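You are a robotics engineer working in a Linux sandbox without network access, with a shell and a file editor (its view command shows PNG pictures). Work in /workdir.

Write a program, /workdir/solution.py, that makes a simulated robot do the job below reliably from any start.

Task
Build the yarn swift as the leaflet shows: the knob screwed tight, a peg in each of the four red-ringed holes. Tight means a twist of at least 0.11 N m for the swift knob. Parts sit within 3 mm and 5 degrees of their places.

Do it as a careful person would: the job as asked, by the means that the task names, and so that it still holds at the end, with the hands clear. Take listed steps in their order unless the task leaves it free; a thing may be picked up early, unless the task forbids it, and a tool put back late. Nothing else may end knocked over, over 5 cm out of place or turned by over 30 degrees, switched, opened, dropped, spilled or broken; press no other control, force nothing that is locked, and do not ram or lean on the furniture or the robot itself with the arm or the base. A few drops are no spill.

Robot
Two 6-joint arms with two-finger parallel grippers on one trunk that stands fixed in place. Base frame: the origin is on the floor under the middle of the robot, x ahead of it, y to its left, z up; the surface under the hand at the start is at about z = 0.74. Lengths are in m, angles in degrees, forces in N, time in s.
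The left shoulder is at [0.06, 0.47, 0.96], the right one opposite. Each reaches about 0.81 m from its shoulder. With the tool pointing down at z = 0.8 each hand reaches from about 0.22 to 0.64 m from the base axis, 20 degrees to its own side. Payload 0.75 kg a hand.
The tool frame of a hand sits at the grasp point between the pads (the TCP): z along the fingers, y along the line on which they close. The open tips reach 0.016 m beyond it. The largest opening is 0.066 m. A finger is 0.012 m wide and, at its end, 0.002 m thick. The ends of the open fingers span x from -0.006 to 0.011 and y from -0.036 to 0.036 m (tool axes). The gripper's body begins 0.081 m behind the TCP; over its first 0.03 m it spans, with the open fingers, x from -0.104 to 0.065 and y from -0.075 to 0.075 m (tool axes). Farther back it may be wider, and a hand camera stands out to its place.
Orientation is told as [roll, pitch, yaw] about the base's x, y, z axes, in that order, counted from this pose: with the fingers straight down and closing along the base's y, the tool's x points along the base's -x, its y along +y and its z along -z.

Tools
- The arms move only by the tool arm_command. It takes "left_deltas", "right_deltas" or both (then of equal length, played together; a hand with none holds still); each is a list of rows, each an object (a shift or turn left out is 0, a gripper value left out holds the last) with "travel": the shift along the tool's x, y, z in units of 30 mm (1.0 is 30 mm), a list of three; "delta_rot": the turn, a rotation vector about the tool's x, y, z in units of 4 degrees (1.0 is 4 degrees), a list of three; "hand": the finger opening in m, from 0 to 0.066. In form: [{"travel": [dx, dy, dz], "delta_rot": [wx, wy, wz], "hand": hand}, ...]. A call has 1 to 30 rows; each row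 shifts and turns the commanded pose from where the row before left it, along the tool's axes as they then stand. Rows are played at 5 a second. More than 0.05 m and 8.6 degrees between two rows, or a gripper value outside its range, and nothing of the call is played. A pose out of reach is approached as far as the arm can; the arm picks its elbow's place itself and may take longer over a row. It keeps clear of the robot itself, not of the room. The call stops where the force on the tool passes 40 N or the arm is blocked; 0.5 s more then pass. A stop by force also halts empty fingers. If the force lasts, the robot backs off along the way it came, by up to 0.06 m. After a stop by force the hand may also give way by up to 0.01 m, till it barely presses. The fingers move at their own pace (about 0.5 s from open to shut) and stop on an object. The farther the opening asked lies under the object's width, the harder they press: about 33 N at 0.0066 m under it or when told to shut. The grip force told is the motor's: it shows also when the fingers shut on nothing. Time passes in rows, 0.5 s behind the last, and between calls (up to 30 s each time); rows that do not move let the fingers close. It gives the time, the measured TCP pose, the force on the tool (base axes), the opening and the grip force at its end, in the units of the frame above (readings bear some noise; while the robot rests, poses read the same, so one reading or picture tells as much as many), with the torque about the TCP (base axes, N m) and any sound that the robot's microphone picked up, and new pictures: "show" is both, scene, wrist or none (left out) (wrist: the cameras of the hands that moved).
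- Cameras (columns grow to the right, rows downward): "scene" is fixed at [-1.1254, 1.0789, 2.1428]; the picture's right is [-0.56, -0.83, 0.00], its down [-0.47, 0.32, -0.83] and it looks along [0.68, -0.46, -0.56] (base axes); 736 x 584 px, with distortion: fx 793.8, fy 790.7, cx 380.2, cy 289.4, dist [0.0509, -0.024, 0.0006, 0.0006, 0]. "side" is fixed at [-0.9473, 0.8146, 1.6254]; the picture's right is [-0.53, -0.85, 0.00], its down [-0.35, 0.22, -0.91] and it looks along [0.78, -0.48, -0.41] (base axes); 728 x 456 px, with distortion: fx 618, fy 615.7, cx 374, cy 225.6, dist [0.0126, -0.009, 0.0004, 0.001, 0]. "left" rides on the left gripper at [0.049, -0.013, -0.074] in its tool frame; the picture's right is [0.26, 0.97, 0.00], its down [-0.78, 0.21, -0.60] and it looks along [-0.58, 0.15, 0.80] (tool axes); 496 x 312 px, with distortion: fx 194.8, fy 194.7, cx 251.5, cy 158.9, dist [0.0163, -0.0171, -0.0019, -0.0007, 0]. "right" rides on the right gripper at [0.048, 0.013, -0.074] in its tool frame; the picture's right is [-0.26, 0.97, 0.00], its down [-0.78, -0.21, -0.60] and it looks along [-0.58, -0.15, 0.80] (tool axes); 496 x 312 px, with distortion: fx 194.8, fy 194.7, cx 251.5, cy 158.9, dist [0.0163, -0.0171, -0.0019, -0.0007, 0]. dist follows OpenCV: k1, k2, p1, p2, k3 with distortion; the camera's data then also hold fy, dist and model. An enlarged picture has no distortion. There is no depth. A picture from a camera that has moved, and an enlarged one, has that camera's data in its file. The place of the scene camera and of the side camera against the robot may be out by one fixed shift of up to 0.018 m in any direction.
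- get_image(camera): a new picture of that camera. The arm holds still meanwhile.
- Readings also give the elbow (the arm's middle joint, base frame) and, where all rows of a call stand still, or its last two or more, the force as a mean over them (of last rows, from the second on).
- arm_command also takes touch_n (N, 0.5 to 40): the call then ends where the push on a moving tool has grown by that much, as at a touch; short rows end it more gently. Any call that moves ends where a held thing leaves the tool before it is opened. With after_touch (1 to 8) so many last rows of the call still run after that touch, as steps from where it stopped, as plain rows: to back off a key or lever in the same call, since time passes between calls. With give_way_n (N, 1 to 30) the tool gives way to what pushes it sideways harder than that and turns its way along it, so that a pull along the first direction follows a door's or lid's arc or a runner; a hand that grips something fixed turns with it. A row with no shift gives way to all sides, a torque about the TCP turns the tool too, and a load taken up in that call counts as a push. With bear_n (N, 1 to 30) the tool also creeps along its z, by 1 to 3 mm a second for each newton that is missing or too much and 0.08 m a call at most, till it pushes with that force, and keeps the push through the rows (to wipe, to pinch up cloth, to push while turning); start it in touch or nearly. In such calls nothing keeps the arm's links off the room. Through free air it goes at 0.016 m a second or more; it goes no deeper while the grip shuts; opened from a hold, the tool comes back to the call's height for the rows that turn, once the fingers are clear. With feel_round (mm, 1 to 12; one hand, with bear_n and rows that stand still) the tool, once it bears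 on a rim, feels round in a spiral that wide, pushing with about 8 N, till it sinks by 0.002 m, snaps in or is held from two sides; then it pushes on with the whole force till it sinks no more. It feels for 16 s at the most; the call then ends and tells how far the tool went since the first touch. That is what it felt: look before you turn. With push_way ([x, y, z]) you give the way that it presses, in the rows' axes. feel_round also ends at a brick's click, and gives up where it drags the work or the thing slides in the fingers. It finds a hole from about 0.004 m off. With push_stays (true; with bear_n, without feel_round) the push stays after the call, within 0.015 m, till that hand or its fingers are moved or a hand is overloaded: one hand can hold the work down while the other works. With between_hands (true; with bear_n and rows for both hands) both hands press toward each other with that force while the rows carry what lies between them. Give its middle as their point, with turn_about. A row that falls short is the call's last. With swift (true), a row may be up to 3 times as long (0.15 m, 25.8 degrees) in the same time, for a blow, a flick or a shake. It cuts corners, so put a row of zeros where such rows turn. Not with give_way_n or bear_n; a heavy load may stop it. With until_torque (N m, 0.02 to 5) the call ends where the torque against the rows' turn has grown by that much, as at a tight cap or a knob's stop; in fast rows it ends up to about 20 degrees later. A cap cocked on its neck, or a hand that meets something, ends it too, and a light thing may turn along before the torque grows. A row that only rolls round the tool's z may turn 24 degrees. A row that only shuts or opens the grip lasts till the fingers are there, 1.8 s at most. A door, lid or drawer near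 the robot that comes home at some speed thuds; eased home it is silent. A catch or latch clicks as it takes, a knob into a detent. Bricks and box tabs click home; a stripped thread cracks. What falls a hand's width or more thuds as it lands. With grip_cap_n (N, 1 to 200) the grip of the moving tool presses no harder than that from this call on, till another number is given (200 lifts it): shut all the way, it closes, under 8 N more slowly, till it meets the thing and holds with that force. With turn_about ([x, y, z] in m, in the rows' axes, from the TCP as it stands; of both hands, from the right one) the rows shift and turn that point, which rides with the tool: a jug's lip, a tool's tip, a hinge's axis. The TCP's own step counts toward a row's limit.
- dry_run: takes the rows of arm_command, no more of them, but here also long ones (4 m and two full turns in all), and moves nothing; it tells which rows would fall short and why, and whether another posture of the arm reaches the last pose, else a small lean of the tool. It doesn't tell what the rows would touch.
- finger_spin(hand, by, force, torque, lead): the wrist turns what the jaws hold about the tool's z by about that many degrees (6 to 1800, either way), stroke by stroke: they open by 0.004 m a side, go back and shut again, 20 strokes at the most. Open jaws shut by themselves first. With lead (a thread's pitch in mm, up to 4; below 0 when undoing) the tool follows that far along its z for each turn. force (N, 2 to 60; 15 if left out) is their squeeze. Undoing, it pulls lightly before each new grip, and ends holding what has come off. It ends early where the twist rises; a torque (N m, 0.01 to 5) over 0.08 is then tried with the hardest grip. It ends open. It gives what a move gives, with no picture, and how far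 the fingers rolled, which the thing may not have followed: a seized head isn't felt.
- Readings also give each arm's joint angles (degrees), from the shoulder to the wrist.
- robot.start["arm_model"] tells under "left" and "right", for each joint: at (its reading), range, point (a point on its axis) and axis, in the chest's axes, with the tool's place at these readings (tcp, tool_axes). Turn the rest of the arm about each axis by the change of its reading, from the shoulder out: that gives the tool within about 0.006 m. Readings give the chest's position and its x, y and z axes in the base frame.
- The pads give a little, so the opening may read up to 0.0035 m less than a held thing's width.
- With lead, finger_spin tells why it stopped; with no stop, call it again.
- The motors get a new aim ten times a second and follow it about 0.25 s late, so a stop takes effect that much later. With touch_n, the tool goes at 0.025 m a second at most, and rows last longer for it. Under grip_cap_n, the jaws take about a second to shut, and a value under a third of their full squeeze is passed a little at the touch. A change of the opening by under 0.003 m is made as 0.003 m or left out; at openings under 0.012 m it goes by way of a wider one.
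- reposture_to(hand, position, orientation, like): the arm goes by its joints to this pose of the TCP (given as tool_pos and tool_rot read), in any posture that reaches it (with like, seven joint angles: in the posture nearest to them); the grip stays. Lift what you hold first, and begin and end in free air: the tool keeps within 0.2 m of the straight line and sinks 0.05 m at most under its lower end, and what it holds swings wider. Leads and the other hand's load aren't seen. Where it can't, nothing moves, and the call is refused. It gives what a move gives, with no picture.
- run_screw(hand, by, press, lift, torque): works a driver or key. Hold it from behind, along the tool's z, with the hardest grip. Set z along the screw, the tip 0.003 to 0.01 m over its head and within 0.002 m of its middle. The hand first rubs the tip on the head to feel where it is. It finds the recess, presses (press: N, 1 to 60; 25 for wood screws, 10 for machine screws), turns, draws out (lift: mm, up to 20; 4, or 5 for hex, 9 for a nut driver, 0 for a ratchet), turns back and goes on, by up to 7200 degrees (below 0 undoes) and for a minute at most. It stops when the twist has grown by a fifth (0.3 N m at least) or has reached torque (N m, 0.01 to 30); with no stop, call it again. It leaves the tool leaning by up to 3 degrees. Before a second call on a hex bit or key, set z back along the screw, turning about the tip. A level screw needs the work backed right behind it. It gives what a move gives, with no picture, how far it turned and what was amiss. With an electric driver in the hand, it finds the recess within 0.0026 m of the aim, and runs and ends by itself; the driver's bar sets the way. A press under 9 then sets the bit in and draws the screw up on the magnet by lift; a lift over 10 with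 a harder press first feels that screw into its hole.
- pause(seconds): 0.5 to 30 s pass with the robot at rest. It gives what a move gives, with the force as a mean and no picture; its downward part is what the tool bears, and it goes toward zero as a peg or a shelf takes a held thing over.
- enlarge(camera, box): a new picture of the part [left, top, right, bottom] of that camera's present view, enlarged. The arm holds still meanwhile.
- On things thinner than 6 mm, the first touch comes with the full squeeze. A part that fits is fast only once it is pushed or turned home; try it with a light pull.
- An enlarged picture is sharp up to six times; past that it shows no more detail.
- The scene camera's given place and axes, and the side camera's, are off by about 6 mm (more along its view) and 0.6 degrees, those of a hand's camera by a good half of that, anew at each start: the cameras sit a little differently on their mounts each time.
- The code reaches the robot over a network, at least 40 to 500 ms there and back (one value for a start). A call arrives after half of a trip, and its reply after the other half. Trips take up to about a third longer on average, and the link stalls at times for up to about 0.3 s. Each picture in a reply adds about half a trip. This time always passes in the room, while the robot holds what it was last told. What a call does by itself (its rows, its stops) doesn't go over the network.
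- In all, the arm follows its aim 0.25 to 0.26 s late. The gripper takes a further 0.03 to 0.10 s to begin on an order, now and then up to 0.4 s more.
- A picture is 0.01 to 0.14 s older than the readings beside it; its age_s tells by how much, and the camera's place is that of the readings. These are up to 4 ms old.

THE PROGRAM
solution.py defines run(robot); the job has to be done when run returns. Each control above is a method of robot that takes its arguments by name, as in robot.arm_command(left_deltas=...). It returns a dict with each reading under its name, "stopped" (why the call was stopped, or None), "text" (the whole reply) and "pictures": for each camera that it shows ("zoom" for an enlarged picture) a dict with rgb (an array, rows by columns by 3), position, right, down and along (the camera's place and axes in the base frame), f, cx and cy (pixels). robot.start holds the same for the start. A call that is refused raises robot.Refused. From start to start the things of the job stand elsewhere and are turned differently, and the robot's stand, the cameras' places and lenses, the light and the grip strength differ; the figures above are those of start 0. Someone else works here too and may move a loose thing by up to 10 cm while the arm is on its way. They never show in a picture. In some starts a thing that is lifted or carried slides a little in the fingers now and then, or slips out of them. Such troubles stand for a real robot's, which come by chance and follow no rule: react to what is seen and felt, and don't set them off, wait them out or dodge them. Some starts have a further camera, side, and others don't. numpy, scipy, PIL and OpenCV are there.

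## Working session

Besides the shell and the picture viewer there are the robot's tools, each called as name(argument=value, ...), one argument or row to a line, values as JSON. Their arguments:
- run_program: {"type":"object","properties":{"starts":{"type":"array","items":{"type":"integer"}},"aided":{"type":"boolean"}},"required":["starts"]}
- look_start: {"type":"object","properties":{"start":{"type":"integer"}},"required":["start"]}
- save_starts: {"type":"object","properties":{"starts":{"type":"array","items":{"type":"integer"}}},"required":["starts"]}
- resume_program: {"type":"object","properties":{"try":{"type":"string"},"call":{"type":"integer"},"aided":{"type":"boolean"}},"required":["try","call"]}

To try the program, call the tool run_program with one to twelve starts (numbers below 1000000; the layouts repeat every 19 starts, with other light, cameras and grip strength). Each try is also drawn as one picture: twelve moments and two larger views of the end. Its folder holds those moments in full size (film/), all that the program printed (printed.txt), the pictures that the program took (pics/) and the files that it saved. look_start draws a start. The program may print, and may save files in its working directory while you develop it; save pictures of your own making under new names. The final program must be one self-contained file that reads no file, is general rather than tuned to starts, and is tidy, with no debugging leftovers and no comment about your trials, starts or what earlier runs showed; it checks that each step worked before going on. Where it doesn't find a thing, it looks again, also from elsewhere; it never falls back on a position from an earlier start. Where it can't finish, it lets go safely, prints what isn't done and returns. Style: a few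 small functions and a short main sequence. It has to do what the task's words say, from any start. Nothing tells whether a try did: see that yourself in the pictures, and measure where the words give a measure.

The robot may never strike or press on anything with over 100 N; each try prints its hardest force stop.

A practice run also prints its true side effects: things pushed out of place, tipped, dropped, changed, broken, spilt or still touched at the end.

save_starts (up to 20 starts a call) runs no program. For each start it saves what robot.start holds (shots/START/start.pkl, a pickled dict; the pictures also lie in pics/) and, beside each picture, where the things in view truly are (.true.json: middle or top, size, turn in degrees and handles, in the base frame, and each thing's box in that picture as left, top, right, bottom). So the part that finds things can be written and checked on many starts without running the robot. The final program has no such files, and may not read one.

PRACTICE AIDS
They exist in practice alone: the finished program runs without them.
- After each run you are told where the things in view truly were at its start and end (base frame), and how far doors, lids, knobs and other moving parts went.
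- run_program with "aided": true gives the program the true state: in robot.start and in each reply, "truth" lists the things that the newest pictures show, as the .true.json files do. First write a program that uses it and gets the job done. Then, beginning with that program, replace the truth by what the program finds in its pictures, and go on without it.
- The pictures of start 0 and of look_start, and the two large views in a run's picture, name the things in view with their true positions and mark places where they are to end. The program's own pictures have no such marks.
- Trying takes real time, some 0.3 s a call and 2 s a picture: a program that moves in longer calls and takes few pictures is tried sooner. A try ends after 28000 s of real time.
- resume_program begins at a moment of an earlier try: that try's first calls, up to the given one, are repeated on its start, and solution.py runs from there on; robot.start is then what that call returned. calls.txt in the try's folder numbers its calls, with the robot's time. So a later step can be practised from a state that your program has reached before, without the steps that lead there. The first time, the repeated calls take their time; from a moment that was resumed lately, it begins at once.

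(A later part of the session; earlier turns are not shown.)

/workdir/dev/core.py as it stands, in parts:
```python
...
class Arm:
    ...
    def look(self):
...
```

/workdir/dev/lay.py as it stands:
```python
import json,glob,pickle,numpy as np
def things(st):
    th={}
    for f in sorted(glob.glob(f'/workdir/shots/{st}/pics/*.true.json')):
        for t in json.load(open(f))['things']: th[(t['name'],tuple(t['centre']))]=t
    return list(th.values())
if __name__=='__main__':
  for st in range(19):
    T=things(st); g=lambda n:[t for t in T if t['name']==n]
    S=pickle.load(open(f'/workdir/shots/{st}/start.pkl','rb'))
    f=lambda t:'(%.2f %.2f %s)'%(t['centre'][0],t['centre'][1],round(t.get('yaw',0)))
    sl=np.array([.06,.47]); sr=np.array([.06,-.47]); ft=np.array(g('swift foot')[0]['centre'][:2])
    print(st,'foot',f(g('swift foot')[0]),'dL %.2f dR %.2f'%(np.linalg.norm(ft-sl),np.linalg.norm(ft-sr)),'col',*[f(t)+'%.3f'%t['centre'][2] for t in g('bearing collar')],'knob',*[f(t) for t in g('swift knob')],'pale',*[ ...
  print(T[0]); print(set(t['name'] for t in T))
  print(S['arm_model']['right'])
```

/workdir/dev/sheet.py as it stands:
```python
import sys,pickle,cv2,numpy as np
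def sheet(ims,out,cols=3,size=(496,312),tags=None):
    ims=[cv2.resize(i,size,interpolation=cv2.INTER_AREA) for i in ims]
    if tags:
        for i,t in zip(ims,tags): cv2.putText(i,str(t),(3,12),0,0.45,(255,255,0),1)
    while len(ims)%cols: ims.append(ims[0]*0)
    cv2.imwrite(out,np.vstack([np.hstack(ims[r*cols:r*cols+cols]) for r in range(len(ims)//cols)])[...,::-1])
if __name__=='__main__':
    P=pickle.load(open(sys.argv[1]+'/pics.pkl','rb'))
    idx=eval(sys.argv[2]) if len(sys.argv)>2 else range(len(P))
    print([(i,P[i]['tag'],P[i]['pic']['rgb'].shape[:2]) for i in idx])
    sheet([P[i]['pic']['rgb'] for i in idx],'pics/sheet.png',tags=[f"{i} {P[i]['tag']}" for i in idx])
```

```bash
cd /workdir; grep -vE "^   " runs/014_start14/log.txt | grep -v "^foot [0-9]" | cut -c1-330; echo; grep -vE "^   " runs/014_start16/log.txt | grep -v "^foot [0-9]" | cut -c1-250
```

```text
CAL left [501.1  79.9 740. ] yaw 77.3 tilt [0. 0.] [ 0.38 -0.08  0.51 -1.02 -0.96 -0.46] [-5.02 -1.55  3.23] [-0.14  0.27  0.24] 5.3 9
foot at 0.63 0.95 [422.3 -29.9 740.7] yaw -42.1 tilt [0.1 0.1]
CAL right [426.1 -29.2 740. ] yaw 48.7 tilt [0. 0.] [-0.29 -0.37  0.81  0.79 -1.86  0.74] [-2.6  -4.53 -7.97] [-0.12  0.    0.04] 23.0 9
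grip [ 455.  -319.   768.5] yaw -39.1 tilt [-15.2  12.4]
lying collar 0.99 0.9 [ 452.2 -318.2  745.6] yaw -39.2 tilt [-0.  0.]
held collar 0.64 0.93 [-0.07  0.74 -0.88] [ 0.05  0.   -0.  ] [ 8.9 -0.1 20. ]
held collar 0.65 0.92 [-0.32  0.03  0.18] [0.07 0.01 0.  ] [ 9.1 -0.1 19.8]
held collar 0.57 0.83 [ 0.51  0.04 -0.56] [-0.02  0.   -0.  ] [ 8.8 -0.  20.5]
foot at 0.32 0.83 [425.9 -30.  739.6] yaw 48.7 tilt [-0.2  0.2]
SEAT collar nudge 0 left 0.3 off [-0.87  0.99] F 1.6
held collar 0.55 0.8 [-0.65  0.05  0.59] [ 0.05  0.   -0.  ] [ 9.2  0.  19.7]
grip [ 517.  -333.   768.5] yaw -93.3 tilt [-0. -0.]
lying knob 0.98 0.87 [ 517.3 -332.8  743.6] yaw -93.4 tilt [0. 0.]
held knob 0.63 0.67 [ 0.04  2.   -0.22] [-0.01  0.    0.  ] [-0.3 -0.7 22.2]
held knob 0.6 0.79 [-0.08  0.14  0.1 ] [-0.02  0.    0.  ] [-0.2 -0.5 22.1]
lying pale arm 0.64 0.93 [571.1 406.9 743.7] yaw -11.7 tilt [-0.1 -0. ]
lying pale arm 0.63 0.95 [569.3 406.5 745.1] yaw -11.6 tilt [0.1 0.1]
held pale arm 0.58 0.88 [-1.84 -0.09  1.06] [0.03 0.09 0.13] [-17.7   0.4  26.2]
held pale arm 0.57 0.88 [-2.01 -0.43  1.42] [ 0.02 -0.08 -0.01] [-17.5   0.3  26. ]
held pale arm 0.46 0.68 [-1.49 -0.26  1.08] [ 0.19 -0.01 -0.  ] [-18.    0.4  26.5]
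foot at 0.12 0.42 [422.3 -30.4 740.7] yaw -42.0 tilt [-0. -0.]
SEAT pale arm nudge 0 left -0.4 off [0.07 0.26] F 0.4
held pale arm 0.5 0.82 [-1.33 -0.26  1.09] [0.17 0.15 0.01] [-18.1   0.5  26.4]
lying pale arm 0.6 0.85 [420.2 -28.8 785.2] yaw -0.7 tilt [ 0.3 -0.1]
lying dark arm 0.59 0.78 [584.5 471.7 742.9] yaw -11.9 tilt [-0.2  0.1]
lying dark arm 0.55 0.92 [584.  471.  743.8] yaw -11.6 tilt [-0.  0.]
held dark arm 0.49 0.8 [-1.18 -0.66  1.39] [0.06 0.09 0.28] [-18.4   0.5  24.5]
held dark arm 0.54 0.84 [ 0.86  0.41 -0.4 ] [ 0.1 -0.4 -0.2] [-20.    1.2  26.2]
held dark arm 0.54 0.86 [ 0.84  0.17 -0.6 ] [ 0.09  0.06 -0.05] [-20.    1.2  26.2]
lying pale arm 0.51 0.63 [417.5 -26.7 784.6] yaw -0.7 tilt [ 0.2 -0. ]
SEAT dark arm nudge 0 left 2.1 off [-1.73 -0.38] F 5.2
held dark arm 0.47 0.79 [ 1.03 -0.76  4.41] [-0.04 -6.41 -0.26] [-21.6   0.2  21.5]
lying dark arm 0.59 0.54 [420.1 -27.4 783.7] yaw -88.0 tilt [-0.   0.2]
held knob 0.56 0.82 [-0.33  0.21  0.48] [-0.01  0.    0.  ] [ 0.1 -0.3 21.6]
foot at 0.31 0.62 [421.7 -23.8 739.7] yaw 48.7 tilt [-0.1  0. ]
SEAT knob nudge 0 left 9.0 off [1.18 0.49] F 8.4
held knob 0.51 0.68 [0.02 0.07 0.03] [-0.02  0.   -0.  ] [ 0.1 -0.2 21.6]
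SPIN [421.8 -23.1 820.1] yaw -98.7 tilt [1.1 0. ] None {'stopped': None, 't': 613.2, 'fingers rolled': 257.0, 'strokes': 5} t: 613.2 | left_tool_pos: [0.2986, 0.5495, 1.0162] | left_tool_rot: [-0.3, 0.9, 0.1] | left_force: [0.3, -1.0, 0.7] | left_mean force: [0.36, -0.01, -0.17] | left_wrist_torque: [0.02, 0.0, 0.03] | left_open
SPIN [421.2 -22.1 801.1] yaw -75.9 tilt [ 2. -0.] None {'stopped': None, 't': 692.4, 'fingers rolled': 383.0, 'strokes': 6} t: 692.4 | left_tool_pos: [0.2986, 0.5495, 1.0164] | left_tool_rot: [-0.2, 0.8, 0.1] | left_force: [0.9, 0.8, 0.8] | left_mean force: [0.03, -0.02, 0.06] | left_wrist_torque: [0.0, 0.0, 0.02] | left_opening
SPIN [421.8 -21.7 814. ] yaw 7.8 tilt [2.1 0.5] the grip shut on nothing {'stopped': 'the grip shut on nothing', 't': 730.6, 'fingers rolled': 30.0, 'strokes': 1} t: 730.6 | left_tool_pos: [0.2986, 0.5495, 1.0164] | left_tool_rot: [-0.2, 0.8, 0.1] | left_force: [0.1, 0.1, -0.4] | left_mean force: [-0.05, 0.0, -0.13] | left_wrist
foot at 0.43 0.56 [421.2 -22.3 739.9] yaw 45.2 tilt [ 0.1 -0. ]
swift 0.17 [419.2 -22.3 797.9] yaw 94.7 tilt [0. 0.]
grip [ 436. -396.  810.] yaw 51.1 tilt [ -9.3 -11.5]
lying peg 0.88 0.63 [ 437.9 -397.3  749.7] yaw 51.2 tilt [-0.2  0.3]
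held peg 0.39 0.39 [-0.07 -0.66  0.91] [ 0.3  -3.    0.01] [18.2  0.8 55.9]
held peg 0.52 0.7 [-0.23  0.26 -0.84] [ 0.75  3.14 -0.05] [18.6  1.  56.6]
held peg 0.54 0.63 [-1.08 -0.23 -0.53] [ 0.15  4.39 -0.1 ] [19.8  0.8 56.9]
ring 0.53 0.61 [ 315.3 -130.4  797.5] yaw 45.2 tilt [0. 0.]
SEAT peg nudge 0 left -0.8 off [-1.67 -0.56] F 3.1
held peg 0.6 0.59 [-3.55  0.   -0.56] [-0.06  4.57 -0.11] [23.3  0.8 56.2]
swift 0.03 [423.2 -18.3 797.9] yaw 133.7 tilt [0. 0.]
grip [ 496. -392.  810.] yaw 90.1 tilt [  0.  -14.8]
lying peg 0.91 0.75 [ 500.6 -391.2  748. ] yaw 90.1 tilt [-0.3  0.1]
held peg 0.58 0.45 [-2.6  -0.27 -0.63] [-0.18  4.49 -0.  ] [16.6 -0.5 57.7]
held peg 0.58 0.51 [-0.08  0.25 -0.05] [0.18 1.92 0.  ] [16.7 -0.2 57.8]
held peg 0.57 0.54 [-1.21  0.28  1.24] [ 0.19 -0.26 -0.  ] [17.4  0.1 56.2]
ring 0.88 0.62 [ 316.  -133.   797.7] yaw 45.2 tilt [0. 0.]
SEAT peg nudge 0 left -1.9 off [2.69 0.31] F 4.2
held peg 0.57 0.61 [-0.63  0.2   0.04] [ 0.24  1.14 -0.02] [17.9  0.3 55.9]
swift 0.18 [419.2 -20.3 797.9] yaw 47.7 tilt [0. 0.]
grip [ 556. -388.  810.] yaw 89.4 tilt [ -0.2 -14.8]
lying peg 0.86 0.64 [ 561.  -388.7  750.3] yaw 89.4 tilt [-0.3  0.2]
held peg 0.47 0.26 [-4.24 -0.65  2.44] [ 0.11  4.61 -0.01] [17.   0.4 53.6]
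held peg 0.54 0.55 [ 6.28 -0.81 -2.85] [ 0.35 -3.25  0.02] [12.  -0.4 58.4]
held peg 0.56 0.54 [-2.93  0.76 -0.84] [ 0.47  4.47 -0.06] [15.1  0.4 58.4]
ring 0.53 0.62 [ 315.4 -130.4  797.6] yaw 45.2 tilt [0. 0.]
SEAT peg nudge 0 left -0.2 off [-0.36  0.72] F 3.8
held peg 0.62 0.52 [-1.19  0.   -0.71] [-0.19  1.89 -0.02] [16.4  0.4 58.6]
swift 0.03 [423.2 -18.3 797.9] yaw 45.2 tilt [0. 0.]
grip [ 615. -384.  810.] yaw 88.8 tilt [ -0.3 -14.8]
lying peg 0.81 0.4 [ 621.4 -392.1  748.3] yaw 88.8 tilt [-0. -0.]
TROUBLE the right arm stopped: stopped in row 3 (right hand): the force on the tool passed its limit at 40 N (the readings are from after the stop); the commanded pose is now the measured one

CAL left [492.9   5.3 740. ] yaw 1.9 tilt [0. 0.] [ 0.07 -0.3   0.37 -0.18 -0.84 -2.44] [-0.67 -1.48  3.75] [-0.39 -0.19 -0.09] 3.2 9
foot at 0.68 0.94 [417.2 -33.3 740. ] yaw -45.7 tilt [-0.  -0.1]
CAL right [419.4 -32.1 740. ] yaw 43.2 tilt [0. 0.] [-1.62 -0.49  0.67  4.34 -1.44 -0.87] [  1.23  -3.26 -10.23] [-0.04  0.2   0.11] 10.1 9
grip [ 485.  -319.   768.5] yaw 19.6 tilt [-0. -0.]
lying collar 1.0 0.94 [ 483.5 -319.7  746.7] yaw 19.5 tilt [-0.1 -0.1]
held collar 0.63 0.92 [ 0.4   0.02 -0.56] [-0.07 -0.    0.01] [ 0.3 -0.1 22.1]
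held collar 0.58 0.89 [ 0.02 -0.01 -0.07] [ 0. -0.  0.] [ 0.3 -0.2 22.2]
held collar 0.6 0.9 [-0.03  0.02  0.09] [0. 0. 0.] [ 0.3 -0.1 22.1]
foot at 0.49 0.86 [419.5 -31.9 739.9] yaw 43.3 tilt [-0. -0.]
SEAT collar nudge 0 left -0.8 off [-0.62  0.35] F 1.2
held collar 0.57 0.7 [-0.18  0.03  0.18] [ 0.02 -0.   -0.  ] [ 0.5 -0.1 21.9]
grip [ 370.  -222.   762.5] yaw 38.7 tilt [-0. -0.]
lying knob 0.98 0.85 [ 371.8 -220.2  738. ] yaw 38.6 tilt [-0.  0.]
TROUBLE the knob is not in the hand
```

View /workdir/runs/014_start14/film.png

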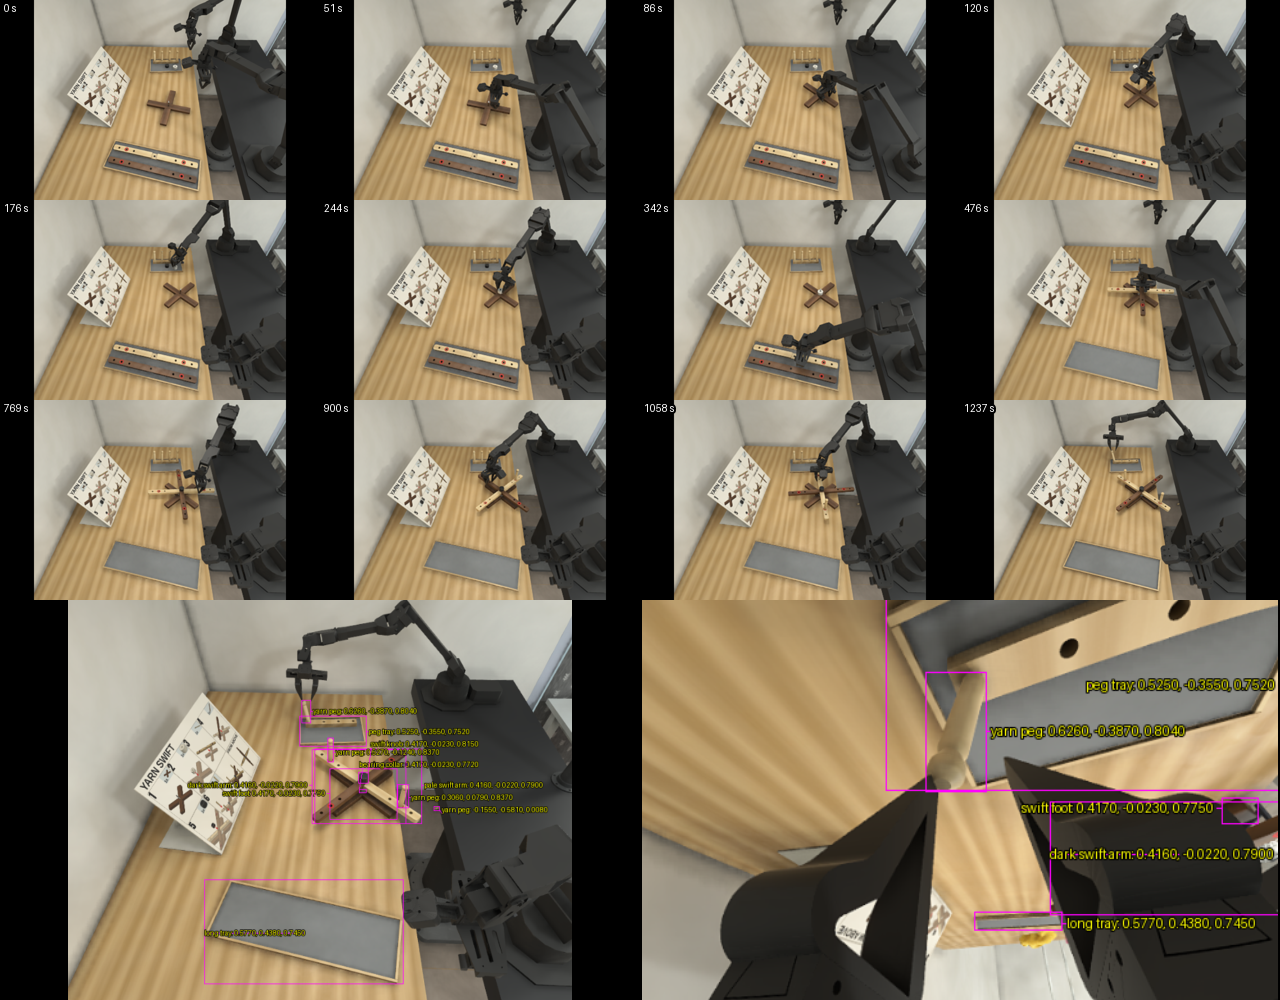

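```bash
cd /workdir
ls runs/014_start14; awk '/^lying pale arm 0.51/,/^SEAT dark/' runs/014_start14/log.txt | cut -c1-200; awk '/^foot at 0.31/,/^foot at 0.43/' runs/014_start14/log.txt | cut -c1-200; grep -n "finger_spin" runs/014_start14/calls.txt | cut -c1-1500
```

```text
calls.txt
film
film.png
log.txt
pics
pics.pkl
printed.txt
rec.pkl
solution.py
lying pale arm 0.51 0.63 [417.5 -26.7 784.6] yaw -0.7 tilt [ 0.2 -0. ]
   l 1 474.7 at [418.1  -1.2 837. ] yaw -90.6 tilt [ 0.9 15.7] lag [-2.9  2.4 -5.8] [-0.1 -0.2 -0.6  0.1 -0.2  0.2] F [1.2, -1.9, 0.8] open 0.0273  
   l 1 476.1 at [417.6  -0.7 828.9] yaw -90.5 tilt [ 1.  15.7] lag [-2.7  2.8 -7.5] [-0.  -0.5 -0.3  0.1 -0.3 -0. ] F [1.7, -1.7, 0.7] open 0.0273  
   l 1 477.4 at [417.6  -0.6 825.2] yaw -90.5 tilt [ 0.9 15.9] lag [-2.4  3.1 -6.8] [-0.  -0.4 -0.4  0.1 -0.3 -0.2] F [1.4, -0.7, 1.0] open 0.0273  
   l 1 478.8 at [417.1  -0.9 822.1] yaw -90.9 tilt [ 0.9 16. ] lag [-2.5  3.  -6.5] [-0.  -0.4 -0.3  0.1 -0.4  0. ] F [0.6, 0.0, 1.1] open 0.0273  
   l 1 480.1 at [417.6  -1.4 820.2] yaw -90.9 tilt [ 0.7 16.3] lag [-2.   2.6 -5.7] [ 0.  -0.3 -0.4  0.1 -0.1  0.1] F [1.9, -1.9, 4.6] open 0.0273  
   l 1 481.4 at [417.8  -1.8 820.1] yaw -90.9 tilt [ 0.6 16.5] lag [-1.4  1.8 -3.7] [ 0.  -0.2 -0.3 -0.  -0.1  0.3] F [3.6, -1.6, 6.7] open 0.0273  
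   l 24 487.4 at [416.4  -0.8 818.5] yaw -90.8 tilt [ 0.8 16.5] lag [-2.8  2.8 -5.3] [ 0.  -0.  -1.  -0.2  0.3  0.3] F [-6.1, 6.4, 3.5] open 0.0273  
   l 1 488.7 at [416.5  -0.8 818.5] yaw -90.8 tilt [ 0.8 16.5] lag [-2.7  2.8 -3.3] [ 0.   0.1 -0.9 -0.2  0.   0.2] F [-4.2, 6.5, 4.9] open 0.0273  
   l 1 490.1 at [416.7  -1.1 818.5] yaw -91.0 tilt [ 0.7 16.5] lag [-2.5  2.6 -1.3] [ 0.   0.3 -0.7 -0.1 -0.2  0.3] F [-8.4, 9.2, 7.5] open 0.0273  
   l 24 496.0 at [416.7   1.  812.1] yaw -90.4 tilt [ 0.8 16.3] lag [-2.5  4.6 -7.7] [ 0.1 -0.1 -1.3 -0.2  0.5 -0. ] F [-4.9, 5.7, -0.5] open 0.0273  
   l 1 497.4 at [416.8   0.9 812. ] yaw -90.5 tilt [ 1.  16.2] lag [-2.4  4.5 -5.8] [ 0.1 -0.1 -0.9 -0.1 -0.1 -0. ] F [-6.7, 7.4, 2.0] open 0.0273  
   l 1 498.7 at [416.9   0.7 811.9] yaw -90.6 tilt [ 0.9 16.2] lag [-2.3  4.3 -3.9] [ 0.1  0.1 -0.8 -0.  -0.3 -0.1] F [-5.8, 7.8, 5.0] open 0.0273  
   l 1 500.1 at [417.6  -0.  811.3] yaw -90.8 tilt [ 0.7 16.4] lag [-1.7  3.6 -2.6] [ 0.1  0.2 -0.8 -0.  -0.1  0.2] F [-0.4, 1.8, 5.3] open 0.0273  
   l 24 506.1 at [416.    2.1 806.1] yaw -90.6 tilt [ 1.1 16. ] lag [-3.3  5.7 -7.7] [ 0.2 -0.1 -1.2 -0.1  0.   0.1] F [-6.1, 8.0, 0.4] open 0.0273  
   l 1 507.5 at [416.3   1.7 806. ] yaw -90.6 tilt [ 1. 16.] lag [-3.   5.3 -5.9] [ 0.1  0.  -1.   0.  -0.2 -0. ] F [-8.1, 8.3, 3.3] open 0.0273  
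   l 1 508.8 at [416.8   0.8 805.8] yaw -90.8 tilt [ 1.  16.1] lag [-2.5  4.4 -4.1] [ 0.1  0.  -0.7  0.  -0.4  0.1] F [-6.2, 7.8, 5.2] open 0.0273  
SEAT dark arm nudge 0 left 2.1 off [-1.73 -0.38] F 5.2
foot at 0.31 0.62 [421.7 -23.8 739.7] yaw 48.7 tilt [-0.1  0. ]
   r 1 533.3 at [423.5 -27.9 845.7] yaw 50.6 tilt [1.  0.8] lag [ 0.2 -3.3 -8.4] [ 0.2 -1.3  0.8  0.  -1.   0.5] F [-7.7, -9.7, 0.1] open 0.0307  
   r 1 534.7 at [421.6 -24.6 842.8] yaw 50.0 tilt [0.8 0.4] lag [ -0.4  -3.5 -11.3] [ 0.2 -1.2  0.1 -0.1 -0.3  0.1] F [0.2, 1.6, 0.5] open 0.0307  
   r 1 536.0 at [421.  -23.2 842.8] yaw 50.1 tilt [0.5 0.2] lag [-1.1 -2.9 -8.4] [ 0.1 -1.   0.3 -0.1 -0.6 -0.1] F [0.6, -1.0, 1.3] open 0.0307  
   r 1 537.4 at [420.9 -24.1 837.6] yaw 50.3 tilt [0.5 0.2] lag [ -1.7  -3.6 -10.8] [ 0.1 -1.  -0.2 -0.  -0.3 -0.1] F [3.8, 4.0, 1.3] open 0.0307  
   r 1 538.7 at [421.1 -23.7 838. ] yaw 50.3 tilt [0.5 0.1] lag [ -2.2  -3.8 -10.4] [ 0.1 -0.8 -0.4 -0.  -0.3 -0.2] F [-6.7, -8.5, -0.3] open 0.0307  
   r 1 540.0 at [422.  -22.5 838. ] yaw 50.4 tilt [ 0.3 -0.1] lag [-1.7 -2.8 -8.4] [ 0.1 -0.8  0.  -0.  -0.4 -0.1] F [2.7, 2.2, 0.4] open 0.0307  
   r 1 541.4 at [420.  -25.1 831.1] yaw 50.4 tilt [0.6 0.3] lag [ -3.4  -4.4 -15.3] [ 0.  -1.  -1.  -0.   0.3 -0.1] F [5.4, 5.6, 0.1] open 0.0307  
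   r 1 542.7 at [420.  -25.1 831.1] yaw 50.4 tilt [0.6 0.3] lag [ -3.4  -4.4 -13.3] [ 0.  -0.9 -0.8 -0.  -0.  -0.1] F [2.4, 2.5, 0.6] open 0.0307  
   r 1 544.1 at [420.1 -24.8 831.1] yaw 50.5 tilt [0.6 0.3] lag [ -3.3  -4.  -11.3] [ 0.  -0.9 -0.4 -0.  -0.4 -0.1] F [-1.0, -1.1, 0.4] open 0.0307  
   r 1 545.4 at [420.7 -23.7 831.1] yaw 50.5 tilt [0.2 0. ] lag [-2.7 -3.  -9.2] [-0.  -0.7 -0.3  0.1 -0.3 -0.2] F [-1.0, -2.3, 0.6] open 0.0307  
   r 1 546.8 at [421.1 -23.2 829.6] yaw 50.4 tilt [ 0.1 -0.1] lag [-2.3 -2.5 -8.8] [-0.  -0.7 -0.3  0.1 -0.1 -0.2] F [-0.2, -1.0, 0.5] open 0.0307  
   r 1 548.1 at [421.7 -22.7 829.3] yaw 50.5 tilt [-0.  -0.3] lag [-1.7 -2.  -7.1] [-0.  -0.6 -0.1  0.1 -0.2 -0.1] F [1.5, 1.6, 1.9] open 0.0307  
   r 1 549.4 at [421.9 -22.4 828.9] yaw 50.5 tilt [-0.1 -0.4] lag [-1.5 -1.7 -5.5] [-0.  -0.6  0.   0.1 -0.3 -0.1] F [1.2, -0.1, 2.6] open 0.0307  
   r 1 550.8 at [421.9 -22.4 828.4] yaw 50.5 tilt [-0.1 -0.4] lag [-1.5 -1.7 -4. ] [-0.  -0.5  0.1  0.1 -0.5 -0.1] F [1.9, 1.5, 8.4] open 0.0307  
SEAT knob nudge 0 left 9.0 off [1.18 0.49] F 8.4
held knob 0.51 0.68 [0.02 0.07 0.03] [-0.02  0.   -0.  ] [ 0.1 -0.2 21.6]
SPIN [421.8 -23.1 820.1] yaw -98.7 tilt [1.1 0. ] None {'stopped': None, 't': 613.2, 'fingers rolled': 257.0, 'strokes': 5} t: 613.2 | left_tool_pos: [0.2986, 0.5495, 1.0162] | left_tool_rot: [-0.3, 0
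SPIN [421.2 -22.1 801.1] yaw -75.9 tilt [ 2. -0.] None {'stopped': None, 't': 692.4, 'fingers rolled': 383.0, 'strokes': 6} t: 692.4 | left_tool_pos: [0.2986, 0.5495, 1.0164] | left_tool_rot: [-0.2, 0
SPIN [421.8 -21.7 814. ] yaw 7.8 tilt [2.1 0.5] the grip shut on nothing {'stopped': 'the grip shut on nothing', 't': 730.6, 'fingers rolled': 30.0, 'strokes': 1} t: 730.6 | left_tool_pos: [0.2986, 0.
   r 0 732.7 at [421.6 -22.  814.1] yaw 7.8 tilt [2.2 0.6] lag [-0.2 -0.3  0.1] [ 0.  -0.   0.1  0.  -0.2  0. ] F [-4.9, -4.6, 0.1] open 0.0498  
   r 1 734.0 at [423.3 -19.8 826.7] yaw 7.8 tilt [ 1.3 -0.4] lag [ -2.9  -3.4 -11. ] [-0.  -0.4 -1.3  0.   0.6  0.1] F [9.0, 12.0, -1.7] open 0.0498  
   r 11 737.4 at [426.  -16.6 892.7] yaw 8.1 tilt [ 1.  -0.9] lag [-0.2 -0.2 -5. ] [ 0.  -0.8  0.7 -0.  -0.4  0.3] F [-2.3, -2.9, -1.7] open 0.0498  
   r 0 741.6 at [ 350.4 -146.4  964.4] yaw -1.0 tilt [ 0.7 -0.3] lag [ -1.1   1.3 -14.3] [-0.3 -1.7 -0.2  0.1  0.3 -0. ] F [3.3, 2.1, 1.4] open 0.0657  
   r 11 744.9 at [383.4 -47.3 939.1] yaw 50.5 tilt [0.8 0.8] lag [-0.4 -3.4 -8.3] [ 0.2 -0.3 -1.  -0.1  0.2 -0.2] F [-5.8, -8.2, -1.3] open 0.0657  
foot at 0.43 0.56 [421.2 -22.3 739.9] yaw 45.2 tilt [ 0.1 -0. ]
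326:326 613.2 s finger_spin
328:328 692.4 s finger_spin
330:330 730.6 s finger_spin
```

```bash
cd /workdir; python3 dev/ov.py runs/014_start14 2>&1 | tail -5; cat dev/ov.py dev/off.py; ls -la --time-style=full-iso runs/014_start14 runs/014_start16 | head -40
```

```text
Traceback (most recent call last):
  File "/workdir/dev/ov.py", line 3, in <module>
    P=pics(sys.argv[1]); print(' '.join(f"{i}:{p['tag']}{'H' if 'held' in p else ''}{'L' if 'lying' in p else ''}{'G' if 'goal' in p else ''}" for i,p in enumerate(P) if p['tag']!='foot'))
  File "<string>", line 11, in pics
FileNotFoundError: [Errno 2] No such file or directory: '/workdir/runs/runs/014_start14/pics.pkl'
exec(open('/workdir/dev/off.py').read())
if len(sys.argv)<3:
    P=pics(sys.argv[1]); print(' '.join(f"{i}:{p['tag']}{'H' if 'held' in p else ''}{'L' if 'lying' in p else ''}{'G' if 'goal' in p else ''}" for i,p in enumerate(P) if p['tag']!='foot'))
else:
    ims=[];tags=[]; sc=float(os.environ.get('S',4))
    for run,idx in zip(sys.argv[1::2],sys.argv[2::2]):
        P=pics(run)
        for i in eval(idx): ims.append(overlay(P[i],sc,(440,360))); tags.append(f"{run[4:]} {i} {P[i]['tag']}")
    sheet(ims,'/workdir/pics/sheet.png',size=(440,360),tags=tags)
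"""offline helpers"""
import sys,pickle,json,glob,os; sys.path.insert(0,'/workdir/dev')
exec(open('/workdir/dev/core.py').read())
from sheet import sheet
from lay import things
np.set_printoptions(precision=2,suppress=True,linewidth=220)
def mm(T): return np.round(T[:3,3]*1000,1)
def desc(T): return f'{mm(T)} yaw {heading(T) / DEG:.1f} tilt {np.degrees(T[:2, 2] * np.sign(T[2, 2])).round(1)}'
def view_of(d):
    K=d['lens']; v=View(dict(rgb=d['rgb'],f=K[0,0],fy=K[1,1],cx=K[0,2],cy=K[1,2],dist=np.zeros(5)),d['joints'],d['tool'],d['camera'],d.get('bench')); v.d=d; [v.hide(place(v.tool,f)) for f in fingers(d['opening'])]; return v
def pics(run): return pickle.load(open(f'/workdir/runs/{run}/pics.pkl','rb'))
def draw(v,shape,T,scale=2,col=(0,255,0),im=None,step=0.002,found=False):
    if im is None: im=cv2.resize(v.rgb.astype(np.uint8),None,fx=scale,fy=scale,interpolation=cv2.INTER_CUBIC)
    U=v.pixels(place(T,shape.outline((np.linalg.inv(T)@v.camera)[:3,3],step)[0]))
    for us,c in ((U,col),)+(((v.edges(shape,T,2)[1],(255,0,255)),) if found else ()):
        for u in us:
            if np.abs(u).max()<1500: cv2.circle(im,tuple(np.round(((u+0.5)*scale-0.5)*16).astype(int).tolist()),10,c,-1,cv2.LINE_AA,4)
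    return im
def masked(v):
    im=v.rgb.copy(); cs,_=cv2.findContours(v.free,cv2.RETR_LIST,cv2.CHAIN_APPROX_NONE); cv2.drawContours(im,cs,-1,(255,0,0),1); return im
def tpose(t): return upright((*t['centre'][:2],t['foot_top_z'][0]),t.get('yaw',0)*DEG)
def crop(im,u,w,h,scale=2):
    x,y=((np.array(u)+0.5)*scale).astype(int); im=cv2.copyMakeBorder(im,h,h,w,w,0); return im[y+h//2:y+h//2+h,x+w//2:x+w//2+w].copy()
SH={s.name:s for s in (FOOT,COLLAR,PALE,DARK,KNOB,PEG,RING)}
def overlay(d,scale=4,size=(480,400),at=None):
    v=view_of(d); im=cv2.resize((255*(v.rgb/255.)**0.75).astype(np.uint8),None,fx=scale,fy=scale,interpolation=cv2.INTER_CUBIC); c=at
    for k in ('held','lying'):
        if k in d:
            n,T,_=d[k]; im=draw(v,SH[n],T,scale,im=im,step=0.003); c=v.pixels(place(T,[0,0,0.01]))[0] if c is None else c
    if 'goal' in d:
        for u in v.pixels(place(d['goal'],ring(0.0045,0,count=16))): cv2.circle(im,tuple(((u+.5)*scale-.5).round().astype(int).tolist()),1,(255,0,0),-1)
    return crop(im,(250,120) if c is None else c,*size,scale)
runs/014_start14:
total 39908
drwxr-xr-x  4 agent agent     4096 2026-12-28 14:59:18.870381006 +0000 .
drwxr-xr-x 29 agent agent     4096 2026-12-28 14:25:40.726307244 +0000 ..
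-rw-r--r--  1 agent agent    14813 1970-01-01 00:00:00.000000000 +0000 calls.txt
drwxr-xr-x  2 agent agent     4096 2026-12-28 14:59:18.822381004 +0000 film
-rw-r--r--  1 agent agent  1286189 1970-01-01 00:00:00.000000000 +0000 film.png
-rw-r--r--  1 agent agent    86146 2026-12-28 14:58:40.414379600 +0000 log.txt
drwxr-xr-x  2 agent agent    12288 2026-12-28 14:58:22.736428306 +0000 pics
-rw-r--r--  1 agent agent 39069229 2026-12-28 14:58:40.438379601 +0000 pics.pkl
-rw-r--r--  1 agent agent      192 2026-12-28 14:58:40.414379600 +0000 printed.txt
-rw-r--r--  1 agent agent   320635 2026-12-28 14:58:40.446379601 +0000 rec.pkl
-rw-r--r--  1 agent agent    38779 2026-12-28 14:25:40.388948741 +0000 solution.py

runs/014_start16:
total 15416
drwxr-xr-x  4 agent agent     4096 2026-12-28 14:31:25.266319837 +0000 .
drwxr-xr-x 29 agent agent     4096 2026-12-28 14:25:40.726307244 +0000 ..
-rw-r--r--  1 agent agent     3915 1970-01-01 00:00:00.000000000 +0000 calls.txt
drwxr-xr-x  2 agent agent     4096 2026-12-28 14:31:25.242319836 +0000 film
-rw-r--r--  1 agent agent  1184216 1970-01-01 00:00:00.000000000 +0000 film.png
-rw-r--r--  1 agent agent    22539 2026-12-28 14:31:07.710319195 +0000 log.txt
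drwxr-xr-x  2 agent agent     4096 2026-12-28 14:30:38.177676321 +0000 pics
-rw-r--r--  1 agent agent 14417804 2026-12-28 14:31:07.718319196 +0000 pics.pkl
-rw-r--r--  1 agent agent       36 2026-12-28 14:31:07.710319195 +0000 printed.txt
-rw-r--r--  1 agent agent    85425 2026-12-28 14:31:07.722319196 +0000 rec.pkl
-rw-r--r--  1 agent agent    38779 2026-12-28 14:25:40.732432060 +0000 solution.py
```

```bash
cd /workdir; python3 dev/ov.py 014_start14; cd runs/014_start14; ls -l --time-style=full-iso pics | awk '{print $7,$9}' | grep png | cut -c1-8,19- | awk 'NR%3==1' | tr '\n' ';'; grep SPIN log.txt | cut -c1-1500; sed -n 320,335p calls.txt
```

```text
9:draw 19:scanR 20:scanR 21:scanR 22:collar 23:collarL 24:collarH 25:collarH 26:collarHG 27:collarH 28:collar 29:knob 30:knobL 31:knobH 32:knobH 33:scanL 34:scanL 35:paleL 36:paleL 37:paleH 38:paleH 39:paleHG 40:paleH 41:pale 42:paleL 43:darkL 44:darkL 45:darkH 46:darkH 47:darkHLG 48:darkH 49:dark 50:darkL 51:knobHG 52:knobH 53:knob 54:knob 55:knob 56:swift 57:swift 58:peg 59:pegL 60:pegH 61:pegH 62:pegHLG 63:pegH 64:peg 65:swift 66:peg 67:pegL 68:pegH 69:pegH 70:pegHLG 71:pegH 72:peg 73:swift 74:peg 75:pegL 76:pegH 77:pegH 78:pegHLG 79:pegH 80:peg 81:swift 82:peg 83:pegL
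00:00:00 000_left.png;00:00:00 000_side.png;00:00:00 010_left.png;00:00:00 017_left.png;00:00:00 025_left.png;00:00:00 068_right.png;00:00:00 076_right.png;00:00:00 083_right.png;00:00:00 092_right.png;00:00:00 099_right.png;00:00:00 135_right.png;00:00:00 179_right.png;00:00:00 207_right.png;00:00:00 216_left.png;00:00:00 244_left.png;00:00:00 285_left.png;00:00:00 293_left.png;00:00:00 321_left.png;00:00:00 347_left.png;00:00:00 370_right.png;00:00:00 383_right.png;00:00:00 412_right.png;00:00:00 439_right.png;00:00:00 465_right.png;00:00:00 516_right.png;00:00:00 549_right.png;00:00:00 584_right.png;00:00:00 613_right.png;00:00:00 639_right.png;00:00:00 670_right.png;SPIN [421.8 -23.1 820.1] yaw -98.7 tilt [1.1 0. ] None {'stopped': None, 't': 613.2, 'fingers rolled': 257.0, 'strokes': 5} t: 613.2 | left_tool_pos: [0.2986, 0.5495, 1.0162] | left_tool_rot: [-0.3, 0.9, 0.1] | left_force: [0.3, -1.0, 0.7] | left_mean force: [0.36, -0.01, -0.17] | left_wrist_torque: [0.02, 0.0, 0.03] | left_opening: 0.0659 | left_grip_force: 0.1 | left_joint angles: [-18.4, -19.0, 0.0, 118.1, -0.1, 81.9, -18.3] | left_elbow: [0.0209, 0.457, 1.2629] | right_tool_pos: [0.4193, -0.0259, 0.8206] | right_tool_rot: [-1.2, -1.8, -
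SPIN [421.2 -22.1 801.1] yaw -75.9 tilt [ 2. -0.] None {'stopped': None, 't': 692.4, 'fingers rolled': 383.0, 'strokes': 6} t: 692.4 | left_tool_pos: [0.2986, 0.5495, 1.0164] | left_tool_rot: [-0.2, 0.8, 0.1] | left_force: [0.9, 0.8, 0.8] | left_mean force: [0.03, -0.02, 0.06] | left_wrist_torque: [0.0, 0.0, 0.02] | left_opening: 0.0659 | left_grip_force: 0.0 | left_joint angles: [-18.4, -19.0, 0.0, 118.1, -0.1, 81.9, -18.3] | left_elbow: [0.0209, 0.457, 1.2629] | right_tool_pos: [0.4186, -0.0249, 0.8016] | right_tool_rot: [-2.6, -0.9, -74.
SPIN [421.8 -21.7 814. ] yaw 7.8 tilt [2.1 0.5] the grip shut on nothing {'stopped': 'the grip shut on nothing', 't': 730.6, 'fingers rolled': 30.0, 'strokes': 1} t: 730.6 | left_tool_pos: [0.2986, 0.5495, 1.0164] | left_tool_rot: [-0.2, 0.8, 0.1] | left_force: [0.1, 0.1, -0.4] | left_mean force: [-0.05, 0.0, -0.13] | left_wrist_torque: [0.02, 0.0, 0.03] | left_opening: 0.0659 | left_grip_force: 0.1 | left_joint angles: [-18.4, -19.0, 0.0, 118.1, -0.1, 81.9, -18.3] | left_elbow: [0.0209, 0.457, 1.2629] | right_tool_pos: [0.4192, -0.0246, 0.8146] | right_tool_rot: [-1.7, 2.7, 8.9
320 545.4 s arm_command
321 546.8 s arm_command
322 548.1 s arm_command
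323 549.4 s arm_command
324 550.8 s arm_command
325 551.0 s get_image
326 613.2 s finger_spin
327 613.5 s get_image
328 692.4 s finger_spin
329 692.6 s get_image
330 730.6 s finger_spin
331 730.8 s get_image
332 732.7 s arm_command
333 734.0 s arm_command
334 737.4 s arm_command
335 739.4 s reposture_to
```

```bash
cd /workdir; S=2.5 python3 dev/ov.py 014_start14 "[48,50,52,53,54,55,56,57,65]"
```

```text
(no output)
```

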